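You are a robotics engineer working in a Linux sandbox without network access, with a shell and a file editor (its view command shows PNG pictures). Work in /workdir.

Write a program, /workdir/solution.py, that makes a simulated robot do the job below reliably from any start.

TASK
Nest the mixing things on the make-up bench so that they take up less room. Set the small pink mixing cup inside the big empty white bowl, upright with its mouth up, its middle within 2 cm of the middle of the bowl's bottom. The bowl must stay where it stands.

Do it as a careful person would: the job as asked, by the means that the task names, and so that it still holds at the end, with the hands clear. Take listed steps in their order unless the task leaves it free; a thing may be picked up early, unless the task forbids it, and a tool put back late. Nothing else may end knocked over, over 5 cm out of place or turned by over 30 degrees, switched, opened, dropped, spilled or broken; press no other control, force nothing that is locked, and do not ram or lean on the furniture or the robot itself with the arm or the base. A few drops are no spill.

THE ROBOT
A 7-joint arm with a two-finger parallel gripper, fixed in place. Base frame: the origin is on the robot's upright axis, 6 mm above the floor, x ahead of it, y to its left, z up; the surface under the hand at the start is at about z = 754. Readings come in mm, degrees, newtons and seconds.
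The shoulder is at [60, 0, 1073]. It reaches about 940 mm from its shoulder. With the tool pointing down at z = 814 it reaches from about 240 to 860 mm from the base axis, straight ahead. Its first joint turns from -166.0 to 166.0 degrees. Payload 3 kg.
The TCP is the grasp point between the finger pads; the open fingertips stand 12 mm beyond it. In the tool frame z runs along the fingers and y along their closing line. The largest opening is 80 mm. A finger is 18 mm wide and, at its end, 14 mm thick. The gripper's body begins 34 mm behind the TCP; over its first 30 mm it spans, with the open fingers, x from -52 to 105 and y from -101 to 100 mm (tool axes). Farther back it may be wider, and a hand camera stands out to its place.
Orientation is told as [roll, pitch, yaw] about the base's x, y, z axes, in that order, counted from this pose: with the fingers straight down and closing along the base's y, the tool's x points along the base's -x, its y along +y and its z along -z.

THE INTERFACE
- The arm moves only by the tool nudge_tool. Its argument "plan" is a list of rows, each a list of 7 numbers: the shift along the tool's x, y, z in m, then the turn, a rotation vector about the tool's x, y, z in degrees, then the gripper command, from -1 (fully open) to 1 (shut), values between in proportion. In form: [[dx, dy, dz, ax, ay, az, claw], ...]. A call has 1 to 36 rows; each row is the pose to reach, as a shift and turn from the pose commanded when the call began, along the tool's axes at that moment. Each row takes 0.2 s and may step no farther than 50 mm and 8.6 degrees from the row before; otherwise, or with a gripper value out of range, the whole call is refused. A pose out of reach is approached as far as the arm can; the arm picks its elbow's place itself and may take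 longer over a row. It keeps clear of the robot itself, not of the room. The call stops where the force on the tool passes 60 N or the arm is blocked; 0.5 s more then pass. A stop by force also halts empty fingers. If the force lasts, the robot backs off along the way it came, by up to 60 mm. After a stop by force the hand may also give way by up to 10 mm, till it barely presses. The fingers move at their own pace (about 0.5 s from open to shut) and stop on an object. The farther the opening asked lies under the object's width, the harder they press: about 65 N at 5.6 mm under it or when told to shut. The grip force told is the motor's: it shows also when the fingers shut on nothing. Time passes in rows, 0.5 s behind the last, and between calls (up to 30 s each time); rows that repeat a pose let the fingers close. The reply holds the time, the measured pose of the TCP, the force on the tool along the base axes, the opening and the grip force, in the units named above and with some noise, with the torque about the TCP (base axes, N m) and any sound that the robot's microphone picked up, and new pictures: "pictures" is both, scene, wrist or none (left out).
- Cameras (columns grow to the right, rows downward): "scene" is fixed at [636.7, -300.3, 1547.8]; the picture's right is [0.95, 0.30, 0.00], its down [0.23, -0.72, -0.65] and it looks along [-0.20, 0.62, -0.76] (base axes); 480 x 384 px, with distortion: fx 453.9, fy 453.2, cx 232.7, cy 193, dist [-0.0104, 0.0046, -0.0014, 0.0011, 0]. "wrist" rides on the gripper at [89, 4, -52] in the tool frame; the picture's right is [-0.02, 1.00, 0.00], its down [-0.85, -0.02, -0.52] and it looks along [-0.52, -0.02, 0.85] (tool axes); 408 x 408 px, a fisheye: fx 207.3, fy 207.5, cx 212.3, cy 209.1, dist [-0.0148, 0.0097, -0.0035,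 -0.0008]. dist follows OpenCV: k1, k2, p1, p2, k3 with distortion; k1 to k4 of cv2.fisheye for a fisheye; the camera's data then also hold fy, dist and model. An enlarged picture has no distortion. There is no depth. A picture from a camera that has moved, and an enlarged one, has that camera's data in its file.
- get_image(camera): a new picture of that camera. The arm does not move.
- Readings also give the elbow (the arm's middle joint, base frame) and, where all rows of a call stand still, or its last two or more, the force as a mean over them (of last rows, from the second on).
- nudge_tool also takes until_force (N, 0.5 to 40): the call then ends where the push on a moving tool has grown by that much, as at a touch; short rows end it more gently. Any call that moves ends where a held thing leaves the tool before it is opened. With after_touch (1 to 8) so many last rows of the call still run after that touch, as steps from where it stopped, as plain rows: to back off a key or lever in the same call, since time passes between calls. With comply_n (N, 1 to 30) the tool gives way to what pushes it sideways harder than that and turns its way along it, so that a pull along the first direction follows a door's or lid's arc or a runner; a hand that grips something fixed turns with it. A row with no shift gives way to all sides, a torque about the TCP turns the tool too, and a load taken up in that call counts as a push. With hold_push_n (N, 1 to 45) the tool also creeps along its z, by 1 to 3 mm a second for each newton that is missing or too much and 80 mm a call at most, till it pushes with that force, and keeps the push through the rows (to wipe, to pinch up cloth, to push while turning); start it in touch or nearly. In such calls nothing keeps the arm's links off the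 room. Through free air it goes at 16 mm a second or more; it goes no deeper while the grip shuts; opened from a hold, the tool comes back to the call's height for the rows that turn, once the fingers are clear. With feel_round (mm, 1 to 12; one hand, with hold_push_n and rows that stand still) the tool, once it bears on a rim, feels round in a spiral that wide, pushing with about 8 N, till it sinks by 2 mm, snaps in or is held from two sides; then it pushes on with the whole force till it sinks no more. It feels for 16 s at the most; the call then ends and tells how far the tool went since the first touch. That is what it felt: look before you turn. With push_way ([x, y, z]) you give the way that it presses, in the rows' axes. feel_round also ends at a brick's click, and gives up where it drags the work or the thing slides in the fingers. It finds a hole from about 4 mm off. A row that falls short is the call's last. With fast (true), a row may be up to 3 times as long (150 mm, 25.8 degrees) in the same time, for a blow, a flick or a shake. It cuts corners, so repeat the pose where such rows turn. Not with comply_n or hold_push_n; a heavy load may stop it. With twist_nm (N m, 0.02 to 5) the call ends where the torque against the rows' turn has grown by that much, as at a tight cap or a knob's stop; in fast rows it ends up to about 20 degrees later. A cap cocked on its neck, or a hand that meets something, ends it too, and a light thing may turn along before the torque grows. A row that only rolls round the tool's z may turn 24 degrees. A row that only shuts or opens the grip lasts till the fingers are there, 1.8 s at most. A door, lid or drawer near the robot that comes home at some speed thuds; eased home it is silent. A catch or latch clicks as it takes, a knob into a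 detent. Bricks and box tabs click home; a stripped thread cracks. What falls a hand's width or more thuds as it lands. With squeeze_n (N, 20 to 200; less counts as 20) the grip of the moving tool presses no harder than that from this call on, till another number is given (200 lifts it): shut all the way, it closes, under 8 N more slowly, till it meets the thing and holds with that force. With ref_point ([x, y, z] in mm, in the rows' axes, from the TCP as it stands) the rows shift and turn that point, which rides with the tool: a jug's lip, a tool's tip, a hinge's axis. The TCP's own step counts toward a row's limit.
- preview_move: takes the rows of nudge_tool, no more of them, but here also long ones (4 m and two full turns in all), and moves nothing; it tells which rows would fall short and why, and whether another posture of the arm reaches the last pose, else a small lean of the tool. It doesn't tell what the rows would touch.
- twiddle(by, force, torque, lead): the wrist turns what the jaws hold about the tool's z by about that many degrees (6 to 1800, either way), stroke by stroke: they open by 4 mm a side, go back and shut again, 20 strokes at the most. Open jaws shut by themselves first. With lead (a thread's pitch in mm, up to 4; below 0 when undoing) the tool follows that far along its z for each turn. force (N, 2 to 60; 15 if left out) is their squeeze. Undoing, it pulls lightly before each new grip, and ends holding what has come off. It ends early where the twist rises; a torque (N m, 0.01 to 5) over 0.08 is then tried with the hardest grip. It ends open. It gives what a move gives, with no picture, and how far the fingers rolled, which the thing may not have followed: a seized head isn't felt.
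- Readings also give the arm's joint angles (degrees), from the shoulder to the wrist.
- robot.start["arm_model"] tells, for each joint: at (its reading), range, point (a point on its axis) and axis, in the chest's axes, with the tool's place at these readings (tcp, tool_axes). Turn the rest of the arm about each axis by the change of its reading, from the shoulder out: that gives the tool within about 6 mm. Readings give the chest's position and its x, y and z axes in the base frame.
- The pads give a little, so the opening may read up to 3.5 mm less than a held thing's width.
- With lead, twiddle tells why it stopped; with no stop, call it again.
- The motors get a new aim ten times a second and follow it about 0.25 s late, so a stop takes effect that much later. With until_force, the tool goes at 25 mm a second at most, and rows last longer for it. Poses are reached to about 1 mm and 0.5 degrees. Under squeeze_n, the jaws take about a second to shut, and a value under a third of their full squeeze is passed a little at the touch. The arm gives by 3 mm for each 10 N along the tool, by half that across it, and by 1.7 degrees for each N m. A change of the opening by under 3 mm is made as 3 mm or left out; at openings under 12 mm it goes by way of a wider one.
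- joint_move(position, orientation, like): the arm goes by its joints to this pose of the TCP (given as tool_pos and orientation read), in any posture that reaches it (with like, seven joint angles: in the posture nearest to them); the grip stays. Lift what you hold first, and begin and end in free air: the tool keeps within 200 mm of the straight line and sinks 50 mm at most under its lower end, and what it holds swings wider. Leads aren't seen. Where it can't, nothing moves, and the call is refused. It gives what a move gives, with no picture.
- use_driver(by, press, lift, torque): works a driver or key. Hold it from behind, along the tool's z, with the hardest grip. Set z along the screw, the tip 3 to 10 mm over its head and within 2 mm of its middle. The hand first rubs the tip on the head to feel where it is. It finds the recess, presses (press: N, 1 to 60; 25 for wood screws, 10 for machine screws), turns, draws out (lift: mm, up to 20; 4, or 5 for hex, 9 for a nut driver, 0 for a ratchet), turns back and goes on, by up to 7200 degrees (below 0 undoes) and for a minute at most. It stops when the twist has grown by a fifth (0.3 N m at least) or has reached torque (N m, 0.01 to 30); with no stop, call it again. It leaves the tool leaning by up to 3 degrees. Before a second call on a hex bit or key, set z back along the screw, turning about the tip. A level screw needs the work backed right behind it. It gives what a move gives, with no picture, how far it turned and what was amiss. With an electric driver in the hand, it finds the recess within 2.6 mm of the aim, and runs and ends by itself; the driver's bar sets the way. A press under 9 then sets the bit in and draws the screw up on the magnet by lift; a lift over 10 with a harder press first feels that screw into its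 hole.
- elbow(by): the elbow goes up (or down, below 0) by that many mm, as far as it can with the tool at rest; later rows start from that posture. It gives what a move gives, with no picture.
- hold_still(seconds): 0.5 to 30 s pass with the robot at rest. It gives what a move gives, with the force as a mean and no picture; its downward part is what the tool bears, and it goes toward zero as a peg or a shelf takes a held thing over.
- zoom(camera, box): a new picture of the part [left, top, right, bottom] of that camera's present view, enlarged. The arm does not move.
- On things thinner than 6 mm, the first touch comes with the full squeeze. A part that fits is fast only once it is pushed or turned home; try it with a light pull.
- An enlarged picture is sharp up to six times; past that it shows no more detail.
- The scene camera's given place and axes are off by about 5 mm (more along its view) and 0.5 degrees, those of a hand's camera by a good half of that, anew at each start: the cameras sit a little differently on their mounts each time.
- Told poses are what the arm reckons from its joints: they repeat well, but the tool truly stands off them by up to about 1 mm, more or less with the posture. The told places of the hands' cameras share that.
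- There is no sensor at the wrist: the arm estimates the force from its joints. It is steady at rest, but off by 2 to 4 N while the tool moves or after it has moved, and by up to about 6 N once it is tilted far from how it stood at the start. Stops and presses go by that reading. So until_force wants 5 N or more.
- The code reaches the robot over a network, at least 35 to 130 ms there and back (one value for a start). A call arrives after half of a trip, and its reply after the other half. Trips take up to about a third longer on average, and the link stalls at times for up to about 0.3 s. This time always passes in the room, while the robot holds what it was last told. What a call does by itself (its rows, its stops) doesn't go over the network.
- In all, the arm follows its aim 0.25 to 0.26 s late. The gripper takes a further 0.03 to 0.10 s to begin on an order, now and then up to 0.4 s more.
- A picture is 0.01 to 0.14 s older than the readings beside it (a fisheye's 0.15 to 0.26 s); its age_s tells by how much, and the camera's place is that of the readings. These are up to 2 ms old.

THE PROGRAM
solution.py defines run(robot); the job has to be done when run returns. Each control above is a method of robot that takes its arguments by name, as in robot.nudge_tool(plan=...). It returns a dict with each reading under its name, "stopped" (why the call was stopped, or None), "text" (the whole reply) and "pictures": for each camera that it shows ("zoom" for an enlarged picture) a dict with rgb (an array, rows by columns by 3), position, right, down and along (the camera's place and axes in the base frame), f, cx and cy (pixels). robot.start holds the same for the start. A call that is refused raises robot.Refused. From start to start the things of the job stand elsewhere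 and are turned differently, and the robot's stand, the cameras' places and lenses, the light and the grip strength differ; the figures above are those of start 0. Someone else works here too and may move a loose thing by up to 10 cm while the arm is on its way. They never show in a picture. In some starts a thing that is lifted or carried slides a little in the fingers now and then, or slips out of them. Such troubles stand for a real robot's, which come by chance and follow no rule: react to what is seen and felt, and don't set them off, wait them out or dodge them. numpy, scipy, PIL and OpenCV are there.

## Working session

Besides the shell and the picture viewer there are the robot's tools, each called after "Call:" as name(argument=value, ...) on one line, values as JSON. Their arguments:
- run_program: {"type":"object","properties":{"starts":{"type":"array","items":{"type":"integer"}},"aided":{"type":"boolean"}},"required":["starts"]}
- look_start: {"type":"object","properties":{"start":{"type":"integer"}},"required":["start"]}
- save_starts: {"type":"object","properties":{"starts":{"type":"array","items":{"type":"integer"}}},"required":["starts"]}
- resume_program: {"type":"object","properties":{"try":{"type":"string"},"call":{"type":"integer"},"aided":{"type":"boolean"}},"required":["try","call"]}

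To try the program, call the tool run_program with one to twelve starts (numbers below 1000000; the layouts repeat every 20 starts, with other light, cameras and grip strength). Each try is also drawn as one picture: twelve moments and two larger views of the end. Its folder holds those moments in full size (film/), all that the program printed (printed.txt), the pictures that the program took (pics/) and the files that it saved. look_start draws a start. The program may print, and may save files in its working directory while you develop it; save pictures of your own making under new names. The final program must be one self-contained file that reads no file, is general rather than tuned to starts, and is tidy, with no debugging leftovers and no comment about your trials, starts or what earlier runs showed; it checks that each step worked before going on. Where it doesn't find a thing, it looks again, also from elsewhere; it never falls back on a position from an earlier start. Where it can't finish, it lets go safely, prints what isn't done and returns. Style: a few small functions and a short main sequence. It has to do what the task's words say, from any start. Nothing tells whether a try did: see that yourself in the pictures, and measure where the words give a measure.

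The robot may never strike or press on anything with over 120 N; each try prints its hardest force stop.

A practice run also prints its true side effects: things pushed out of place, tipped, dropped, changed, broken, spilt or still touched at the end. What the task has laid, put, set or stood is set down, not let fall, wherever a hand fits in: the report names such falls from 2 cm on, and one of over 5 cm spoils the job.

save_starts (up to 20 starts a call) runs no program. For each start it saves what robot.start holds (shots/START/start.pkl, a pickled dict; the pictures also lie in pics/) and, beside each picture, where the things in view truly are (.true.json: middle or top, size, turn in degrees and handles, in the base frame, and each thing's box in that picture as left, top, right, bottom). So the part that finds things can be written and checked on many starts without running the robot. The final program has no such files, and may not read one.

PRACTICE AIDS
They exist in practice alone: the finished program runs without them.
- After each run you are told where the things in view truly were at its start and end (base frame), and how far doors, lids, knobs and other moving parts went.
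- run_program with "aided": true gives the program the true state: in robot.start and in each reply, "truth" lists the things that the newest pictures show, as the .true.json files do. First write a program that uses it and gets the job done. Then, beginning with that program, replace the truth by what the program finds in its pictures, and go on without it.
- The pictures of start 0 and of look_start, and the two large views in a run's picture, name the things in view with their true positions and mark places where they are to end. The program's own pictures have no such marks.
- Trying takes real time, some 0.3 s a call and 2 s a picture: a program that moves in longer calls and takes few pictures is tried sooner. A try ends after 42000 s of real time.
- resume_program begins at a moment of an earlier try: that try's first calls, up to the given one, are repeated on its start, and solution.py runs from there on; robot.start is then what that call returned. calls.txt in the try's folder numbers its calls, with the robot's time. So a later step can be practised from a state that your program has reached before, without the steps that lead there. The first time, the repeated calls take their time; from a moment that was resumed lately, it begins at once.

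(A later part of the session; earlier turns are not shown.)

```bash
cd /workdir && cat main.py && cat devtail.py && ls
```

```text
"""Set the pink mixing cup upright in the middle of the white bowl.

Both are found by their round rims. The cup is pinched by its wall and set down by touch.
Lengths are in mm and angles in degrees, in the base frame unless said otherwise.
"""
from collections import namedtuple

import cv2
import numpy as np
from scipy.spatial.transform import Rotation

UP = np.array([0.0, 0.0, 1.0])
TOOL_DOWN = np.diag([-1.0, 1.0, -1.0])
SHOULDER = np.array([60.0, 0.0, 1073.0])
WRIST_REACH = (250, 708)    # comfortable distances of the wrist from the shoulder
ROUGH_BENCH_Z = 757         # only seeds the search; heights are measured

WALL_SLOPE = 10             # the cup's wall against the vertical
PINCH_DEPTH = 8             # TCP below the cup's rim
PINCH_OPENING = 38
SQUEEZE_N = 30
GOAL_TOLERANCE = 10

Kind = namedtuple("Kind", "name radius height colour_fit least_score")
Rim = namedtuple("Rim", "centre radius")


class Setback(Exception):
    """A step did not work out; the job goes on from a fresh look."""


# ---------------------------------------------------------------- seeing

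def ramp(value, zero, one):
    return np.clip((value - zero) / (one - zero), 0, 1)


def pink_fit(tones):
    red, _, blue = np.median(tones - tones[:, 1:2], axis=0)
    return ramp(red, 0.05, 0.12) * ramp(red + blue, 0.08, 0.2) * ramp(np.median(tones), 0.5, -0.4)


def white_fit(tones):
    red, _, blue = np.median(tones - tones[:, 1:2], axis=0)
    return ramp(red, 0.12, 0.06) * ramp(max(-red, abs(blue)), 0.22, 0.11) * ramp(np.median(tones), -1.3, -0.8)


CUP = Kind("cup", 34.0, 55.0, pink_fit, 0.34)
BOWL = Kind("bowl", 80.0, 71.0, white_fit, 0.28)


class View:
    """A picture, as log colours relative to its own white, with its camera model."""

    def __init__(self, picture):
        self.eye = np.array(picture["position"], float)
        self.axes = np.array([picture[key] for key in ("right", "down", "along")], float)
        self.focal = np.array([picture["f"], picture.get("fy", picture["f"])])
        self.middle = np.array([picture["cx"], picture["cy"]])
        self.dist = np.array(picture.get("dist", np.zeros(5)), float)
        self.fisheye = picture.get("model") == "fisheye"
        tone = np.log(cv2.GaussianBlur(np.asarray(picture["rgb"], np.float32), (0, 0), 0.7) + 10)
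        light = tone.mean(axis=2)
        self.tone = tone - np.median(tone[light >= np.percentile(light, 75)], axis=0)

    def pixels(self, points):
        x, y, z = np.moveaxis((points - self.eye) @ self.axes.T, -1, 0)
        if self.fisheye:
            off_axis = np.hypot(x, y) + 1e-9
            angle = np.minimum(np.arctan2(off_axis, z), 1.5)
            scale = angle * np.polyval([*self.dist[3::-1], 1], angle ** 2) / off_axis
            u, v = x * scale, y * scale
        else:
            k1, k2, p1, p2, k3 = self.dist
            x, y = np.clip([x, y] / np.maximum(z, 1.0), -1, 1)
            square = x * x + y * y
            scale = np.polyval([k3, k2, k1, 1], square)
            u = x * scale + 2 * p1 * x * y + p2 * (square + 2 * x * x)
            v = y * scale + 2 * p2 * x * y + p1 * (square + 2 * y * y)
        return np.stack([u, v], axis=-1) * self.focal + self.middle

    def tones(self, points):
        """The colours seen at a two-dimensional array of points."""
        at = self.pixels(points).astype(np.float32)
        return cv2.remap(self.tone, at, None, cv2.INTER_LINEAR, borderMode=cv2.BORDER_REPLICATE)


def vivid(tones):
    """Tones in which a change of hue counts for more than a change of shade."""
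    return tones + 3 * (tones - tones.mean(axis=2, keepdims=True))


def spokes(count):
    angles = np.arange(count) * 2 * np.pi / count
    return np.stack([np.cos(angles), np.sin(angles), 0 * angles], axis=1)


def edge_maps(image, ways):
    """For each direction, how clearly (0 to 1) an edge crosses it at each pixel."""
    image = cv2.GaussianBlur(image, (0, 0), 0.6)
    gx, gy = (cv2.Scharr(image, cv2.CV_32F, *order) / 32 for order in ((1, 0), (0, 1)))
    xx, yy, xy = (cv2.GaussianBlur(m.mean(axis=2), (0, 0), 0.8) for m in (gx * gx, gy * gy, gx * gy))
    power = xx + yy + 1e-12
    strength = np.sqrt(power / (power + 0.03 ** 2))
    return [strength * ((xx * c * c + yy * s * s + 2 * xy * c * s) / power) ** 16
            for c, s in ways.astype(np.float32)]


def level_circles(view, guess, span, size_doubt):
    """Yield (rim, support) for the clearest level circles within span of the guess, at its height."""
    cell = 1.3 + guess.radius / 65
    sizes = np.linspace(-1, 1, 9)
    radii = guess.radius * (1 + size_doubt * sizes)
    pad, half = int(radii[-1] / cell) + 1, int(span / cell)
    ticks = np.arange(-half - pad, half + pad) * cell
    grid = np.stack(np.meshgrid(ticks, ticks, [0.0]), axis=-1)[:, :, 0] + guess.centre
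    ways = spokes(48)[:, :2]
    edges = edge_maps(vivid(view.tones(grid)), ways[:24]) * 2
    votes = np.zeros((len(radii), 2 * half, 2 * half), np.float32)
    for layer, radius, size in zip(votes, radii, sizes):
        for edge, (col, row) in zip(edges, pad + np.rint(ways * radius / cell).astype(int)):
            layer += edge[row:row + 2 * half, col:col + 2 * half]
        layer *= (1 - 0.3 * size ** 2) / len(ways)
    best = votes.max(axis=0)
    peaks = np.argwhere((best >= cv2.dilate(best, np.ones((7, 7)))) & (best > 0.2))
    for row, col in sorted(peaks, key=lambda peak: -best[tuple(peak)])[:25]:
        yield Rim(grid[row + pad, col + pad], radii[votes[:, row, col].argmax()]), best[row, col]


def snap_to_edges(view, rim):
    ways, offsets = spokes(90), np.linspace(-4, 4, 33)
    for slack in (3.0, 2.0, 1.5):
        strip = view.tones(rim.centre + ways[:, None] * (rim.radius + offsets)[:, None])
        strip = cv2.GaussianBlur(vivid(strip), (0, 0), sigmaX=2, sigmaY=0.6)
        slope = np.linalg.norm(np.gradient(strip, axis=1), axis=2) * np.exp(-(offsets / (2 * slack)) ** 2)
        found, clarity = offsets[slope.argmax(axis=1)], slope.max(axis=1) + 1e-9
        weight = np.sqrt(np.minimum(clarity / np.median(clarity), 1) / (1 + (found / slack) ** 2))
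        dx, dy, grown = np.linalg.lstsq((ways + UP) * weight[:, None], found * weight, rcond=None)[0]
        rim = Rim(rim.centre + [dx, dy, 0], rim.radius + grown)
    return rim


def rims_in(view, kind, guess, span, size_doubt=0.12):
    """The rims near the guess that have this kind's shape and colour, best first."""
    scored = []
    for rim, support in level_circles(view, guess, span, size_doubt):
        mouth = rim.centre + spokes(32)[:, None] * (rim.radius * np.linspace(0.45, 0.9, 8))[:, None]
        scored.append((support * kind.colour_fit(view.tones(mouth).reshape(-1, 3)), rim))
    scored.sort(key=lambda pair: -pair[0])
    return [snap_to_edges(view, rim) for score, rim in scored[:3] if score > kind.least_score]


def sight(view, kind, guess, span=140, size_doubt=0.12):
    rims = rims_in(view, kind, guess, span, size_doubt)
    if not rims:
        raise Setback(f"the {kind.name} is not seen where it should be")
    return rims[0]


def triangulate(kind, sightings):
    """The rim that fits several (view, rim) sightings of the hand camera, and the worst misfit.

    The unknowns are the rim's x, y, z and radius and the camera's level offset on its mount;
    the last three are drawn weakly towards their usual values.
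    """
    terms = np.diag([0, 0, 0, 15 / kind.radius, 0.2, 0.2])[3:].tolist()
    values = [15, 0, 0]
    for view, ((x, y, z), radius) in sightings:
        sx, sy, sr = np.array([x - view.eye[0], y - view.eye[1], radius]) / (z - view.eye[2])
        c, s, _ = view.axes[0]
        terms += [[1, 0, -sx, 0, c, -s], [0, 1, -sy, 0, s, c], [0, 0, -sr, 1, 0, 0]]
        values += [x - sx * z, y - sy * z, radius - sr * z]
    fit = np.linalg.lstsq(terms, values, rcond=None)[0]
    return Rim(fit[:3], fit[3]), np.abs(terms @ fit - values).max()


def apart(one, other):
    return np.linalg.norm((one.centre - other.centre)[:2])


# ---------------------------------------------------------------- moving

class Arm:
    """Straight moves to base-frame poses; keeps the latest readings."""

    def __init__(self, robot):
        self.robot, self.reply, self.opening = robot, robot.start, 80

    @property
    def place(self):
        return np.array(self.reply["tool_pos"], float)

    @property
    def axes(self):
        return Rotation.from_euler("xyz", self.reply["orientation"], degrees=True).as_matrix() @ TOOL_DOWN

    @property
    def holding(self):
        return self.opening == 0 and self.reply["width"] > 1.5

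    def go(self, place=None, axes=None, opening=None, step=40, rest=0, **options):
        """Move by at most step a row, then rest for some rows. True if nothing stopped the move."""
        self.opening = self.opening if opening is None else opening
        shift = np.zeros(3) if place is None else self.axes.T @ (place - self.place)
        turn = np.zeros(3) if axes is None else Rotation.from_matrix(self.axes.T @ axes).as_rotvec(degrees=True)
        count = int(np.clip(np.ceil(max(np.linalg.norm(shift) / step, np.linalg.norm(turn) / 7)), 1, 36 - rest))
        parts = np.minimum(np.arange(1, count + rest + 1) / count, 1)
        plan = [[*(shift * part / 1000).tolist(), *(turn * part).tolist(), 1 - self.opening / 40] for part in parts]
        self.reply = self.robot.nudge_tool(plan=plan, **options)
        return not self.reply["stopped"]

    def reach(self, place, axes=None, **options):
        if not self.go(place, axes, **options) or np.linalg.norm(self.place - place) > 15:
            raise Setback(f"a move did not get there ({self.reply['stopped'] or 'out of reach'})")

    def look_from(self, place, axes=None, **options):
        self.reach(place, axes, rest=2, pictures="wrist", **options)
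        return View(self.reply["pictures"]["wrist"])


def turned(axis, angle):
    return Rotation.from_rotvec(np.multiply(axis, angle), degrees=True).as_matrix()


def bearing(place):
    return np.degrees(np.arctan2(place[1] - SHOULDER[1], place[0] - SHOULDER[0]))


def heading(angle):
    return turned(UP, angle)[:, 0]


def within_reach(place, axes):
    """These tool axes, leaned in the arm's plane by as little as it takes to reach the place."""
    across = heading(bearing(place) - 90)
    for lean in sorted(range(-30, 41), key=abs):
        leaned = turned(across, lean) @ axes
        link = np.cross(across, leaned[:, 2])
        wrist = place - 207 * leaned[:, 2] - 88 * link / np.linalg.norm(link)
        if WRIST_REACH[0] <= np.linalg.norm(wrist - SHOULDER) <= WRIST_REACH[1] + 0.25 * lean:
            return leaned
    return None


def pinch_axes(direction):
    """Tool axes along the wall of an upright cup whose middle lies in this direction from the TCP."""
    return turned(UP, direction + 90) @ turned([1, 0, 0], -WALL_SLOPE) @ TOOL_DOWN


def pinch_place(cup, direction):
    return cup.centre - (cup.radius - 2) * heading(direction) - PINCH_DEPTH * UP


def room_from_bowl(place, axes, bowl):
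    """The least gap between the bowl's rim and the gripper's body or open fingers."""
    x, y, z = ((bowl.centre + bowl.radius * spokes(120) - place) @ axes).T
    body = np.max([abs(x) - 45, abs(y) - 106, z + 34], axis=0)
    fingers = np.max([abs(x) - 12, abs(y) - PINCH_OPENING / 2 - 22, z - 12], axis=0)
    return min(body.min(), fingers.min())


def plan_pinch(cup, bowl, favoured):
    """The pinch pose that leans least, clears the bowl and is turned about as favoured."""
    options = []
    for turn in range(-150, 91, 15):
        direction = bearing(cup.centre) + turn
        place, upright = pinch_place(cup, direction), pinch_axes(direction)
        axes = within_reach(place, upright)
        if axes is not None:
            lean = np.degrees(Rotation.from_matrix(axes @ upright.T).magnitude())
            squeeze = max(0, 5 - room_from_bowl(place, axes, bowl))
            options.append((abs(turn - favoured) / 4 + lean + 6 * squeeze, place, axes))
    if not options:
        raise Setback("the cup is out of reach")
    return min(options, key=lambda option: option[0])[1:]


# ---------------------------------------------------------------- the job

def rise(arm, height):
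    """Go straight up to this height, if the hand is lower."""
    if arm.place[2] < height - 10:
        arm.reach(arm.place + (height - arm.place[2]) * UP, step=30)


def look_out(arm, direction):
    """The hand camera's view from high up and close to the robot, where nothing is in the way."""
    rise(arm, ROUGH_BENCH_Z + 220)
    direction = np.clip(direction, -20, 110)
    return arm.look_from(SHOULDER + 480 * heading(direction) - 30 * UP, turned(UP, direction) @ TOOL_DOWN, opening=80)


def look_down_on(arm, rim, spin, height):
    place = rim.centre - 65 * heading(bearing(rim.centre)) + height * UP
    axes = within_reach(place, turned(UP, bearing(place) + spin) @ TOOL_DOWN)
    if axes is None:
        raise Setback("a thing is out of reach")
    return arm.look_from(place, axes, opening=80, step=30)


def survey(arm, kind, rim):
    """Measure a rim from three poses above it; start over if it is moved meanwhile."""
    for _ in range(3):
        rise(arm, rim.centre[2] + 170)
        sightings = []
        for spin, height in ((0, 170), (90, 170), (90, 20 + kind.radius)):
            view = look_down_on(arm, rim, spin, height)
            rims = rims_in(view, kind, Rim(rim.centre, kind.radius), span=140)
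            if not rims:
                break
            rim = rims[0]
            sightings.append((view, rim))
        if not sightings:
            break
        fitted, misfit = triangulate(kind, sightings)
        if (len(sightings) == 3 and misfit < 3 and abs(fitted.radius / kind.radius - 1) < 0.15
                and abs(fitted.centre[2] - kind.height - ROUGH_BENCH_Z) < 30):
            return fitted
    raise Setback(f"the {kind.name} could not be measured")


def overviews(arm, first):
    """Yield the given view, then new ones of both cameras from lookouts along the bench."""
    yield first
    for direction in (bearing(arm.place), 20, 55, 90):
        yield look_out(arm, direction)
        yield View(arm.robot.get_image(camera="scene")["pictures"]["scene"])


def find(arm, kind, first_view):
    """Spot the thing in an overview, make sure of it from a lookout, and measure it from close by."""
    anywhere = Rim(np.array([350.0, 300.0, ROUGH_BENCH_Z + kind.height]), kind.radius)
    for view in overviews(arm, first_view):
        for centre, _ in rims_in(view, kind, anywhere, span=750):
            try:
                return survey(arm, kind, sight(look_out(arm, bearing(centre)), kind, Rim(centre, kind.radius)))
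            except Setback as trouble:
                print(f"Looking further: {trouble}.")
    raise Setback(f"no upright {kind.name} was found")


def pick_up(arm, cup, bowl, favoured):
    """Pinch the cup's wall, looking once more just before the fingers go down, and lift it."""
    for _ in range(4):
        place, axes = plan_pinch(cup, bowl, favoured)
        view = arm.look_from(place - 50 * axes[:, 2], axes, opening=PINCH_OPENING, step=20)
        seen = sight(view, CUP, cup)
        if apart(seen, cup) < 13:
            break
        cup = Rim(seen.centre, cup.radius)
    else:
        raise Setback("the cup does not stay in one place")
    arm.reach(place, axes, step=5, until_force=8)
    arm.go(opening=0, rest=4, squeeze_n=SQUEEZE_N)
    if not 1.5 < arm.reply["width"] < 9:
        raise Setback("the fingers did not get the cup's wall")
    arm.reach(np.array([*place[:2], bowl.centre[2] + CUP.height + 12]), step=15)
    if not arm.holding:
        raise Setback("the cup slipped out as it was lifted")


def set_in_bowl(arm, cup, bowl):
    """Carry the cup over the bowl and lower it till it touches. Gives the bowl as last seen."""
    for _ in range(4):
        direction = bearing(bowl.centre)
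        place = pinch_place(Rim(bowl.centre + (CUP.height + 20) * UP, cup.radius), direction)
        seen = sight(arm.look_from(place, pinch_axes(direction), step=30), BOWL, bowl, size_doubt=0.07)
        if not arm.holding:
            raise Setback("the cup slipped out on the way")
        if apart(seen, bowl) < 15:
            break
        bowl = Rim(seen.centre, bowl.radius)
    else:
        raise Setback("the bowl does not stay in one place")
    seated = place - (20 + BOWL.height - 5) * UP
    arm.reach(seated + 25 * UP, pinch_axes(direction), step=15)
    arm.go(seated - 12 * UP, pinch_axes(direction), step=2.5, until_force=6)
    if arm.place[2] > seated[2] + 20:
        raise Setback("the cup did not get down to the bowl's bottom")
    return bowl


def let_go(arm):
    """Open a little and draw the fingers off the cup's wall."""
    arm.go(opening=max(arm.opening, 28), rest=2)
    arm.go(arm.place - 40 * arm.axes[:, 2], step=15)


def recover(arm):
    """After a setback, put down what is held and get the hand free."""
    if arm.holding:
        arm.go(np.array([*arm.place[:2], ROUGH_BENCH_Z + 25]), step=4, until_force=6)
    if arm.place[2] < ROUGH_BENCH_Z + 200:
        let_go(arm)


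def offset_in_bowl(arm, cup, bowl):
    """How far the upright cup's middle is from the bowl's, both taken from one picture."""
    view = arm.look_from(np.array([*arm.place[:2], bowl.centre[2] + 110]))
    nested = Rim(bowl.centre - (BOWL.height - 5 - CUP.height) * UP, cup.radius)
    return apart(sight(view, CUP, nested, span=60), sight(view, BOWL, bowl, span=60, size_doubt=0.07))


def run(robot):
    arm = Arm(robot)
    scene = View(robot.start["pictures"]["scene"])
    for favoured in (0, 0, -45, 45, 0, -90):
        try:
            bowl = find(arm, BOWL, scene)
            cup = find(arm, CUP, scene)
            pick_up(arm, cup, bowl, favoured)
            bowl = set_in_bowl(arm, cup, bowl)
            let_go(arm)
            offset = offset_in_bowl(arm, cup, bowl)
            if offset > GOAL_TOLERANCE:
                raise Setback(f"the cup stands {offset:.0f} mm off the bowl's middle")
            print(f"Done: the cup stands in the bowl, {offset:.0f} mm from its middle.")
            return
        except (Setback, robot.Refused) as trouble:
            print(f"Setback: {trouble}.")
            recover(arm)
            scene = look_out(arm, bearing(arm.place))
    print("Not done: the cup does not stand in the middle of the bowl.")


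# ---- development logger
import pickle as _pk
_run=run
class _Proxy:
    def __init__(s,robot): s._r=robot; s.log=[('start',{},robot.start)]; s.notes=[]
    def __getattr__(s,n):
        f=getattr(s._r,n)
        if n in('start','Refused'): return f
        def g(**k):
            r=f(**k); s.log.append((n,k,r)); return r
        return g
def run(robot):
    p=_Proxy(robot); G=globals(); tri=G['triangulate']
    def t(*a):
        o=tri(*a); p.notes.append((len(p.log),o[0].centre.round(1).tolist(),round(float(o[0].radius),1),round(float(o[1]),1))); return o
    G['triangulate']=t
    try: _run(p)
    finally:
        G['triangulate']=tri
        _pk.dump((p.log,p.notes),open('log2.pkl','wb'))
aided0.py
devtail.py
inhand.py
m.png
m1.png
main.py
main_v1.py
mont.py
pics
rep.py
runs
shots
show2.py
showlog.py
solution.py
start0
t1.py
t2.py
t3.py
t4.py
t5.py
t6.py
tr.py
vis.py
```

```bash
cd /workdir && sed -i 's/^SQUEEZE_N = 30/SQUEEZE_N = 60/' main.py && cat main.py devtail.py > solution.py && cat rep.py show2.py && ls runs | tail -30
```

```text
import pickle,sys,glob,numpy as np
from scipy.spatial.transform import Rotation as Rot
np.set_printoptions(precision=1,suppress=True,linewidth=200)
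verbose='-v' in sys.argv
for f in sorted(glob.glob(f'runs/{sys.argv[1]}*/log2.pkl')):
    L,N=pickle.load(open(f,'rb')); print(f); T={}; line=[]; prev=None
    for i,(n,k,r) in enumerate(L):
        fresh=False
        for t in r.get('truth') or []:
            T[t['name']]=t; fresh|=t['name']=='mask mixing cup' and bool(r.get('pictures'))
        c=T.get('mask mixing cup')
        if verbose and 'tool_pos' in r: print(i,n,r['time'],r['tool_pos'],r['orientation'],r['width'],(r['stopped'] or '')[:70],fresh and (c['centre'],c['tilt']))
        if fresh and 'tool_pos' in r and r['width']<10:
            R=Rot.from_euler('xyz',r['orientation'],degrees=True).as_matrix()@np.diag([-1,1,-1])
            line.append(f"hand{np.round(R.T@(np.array(c['centre'])-r['tool_pos'])).astype(int)} t{c['tilt']}")
        for j,cen,rad,mis in N:
            if j==i+1:
                t=T.get('mask mixing cup' if rad<50 else 'rinsing bowl')
                line.append(f"tri r{rad} e{np.array(cen)-[*t['centre'][:2],t['foot_top_z'][1]]} m{mis}")
    b=T['rinsing bowl']; print('  ',' | '.join(line),'| END',np.array(c['centre'])-b['centre'],c['tilt'])
import pickle,sys,numpy as np,cv2
ims=[]
for spec in sys.argv[1:]:
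    run,a,b=spec.split(':'); L,N=pickle.load(open(f'runs/{run}/log2.pkl','rb')); print(run,N)
    for i,(n,k,r) in enumerate(L):
        if not int(a)<=i<=int(b): continue
        if 'tool_pos' in r: print(i,r['time'],r['tool_pos'],r['orientation'],'F',r['force'],r['width'],r['gripper_force'],(r['stopped'] or '')[:60],[l for l in r['text'].split('\n') if 'sound' in l or 'hear' in l])
        if 'wrist' in (r.get('pictures') or {}):
            im=np.ascontiguousarray(r['pictures']['wrist']['rgb'][:,:,::-1]); cv2.putText(im,f'{run[4:]} {i}',(5,20),0,0.6,(0,255,255),2); ims.append(im)
while len(ims)%4: ims.append(ims[0]*0)
cv2.imwrite('m.png',np.vstack([np.hstack(ims[i:i+4]) for i in range(0,len(ims),4)]))
003_start8
004_start0
004_start7
004_start8
005_start1
005_start2
005_start20
005_start3
005_start4
005_start5
005_start6
005_start9
006_start25
006_start27
006_start28
006_start3
006_start41
006_start42
007_start10
007_start11
007_start12
007_start13
007_start14
007_start15
007_start16
007_start17
007_start18
007_start19
008_start12
008_start14
```

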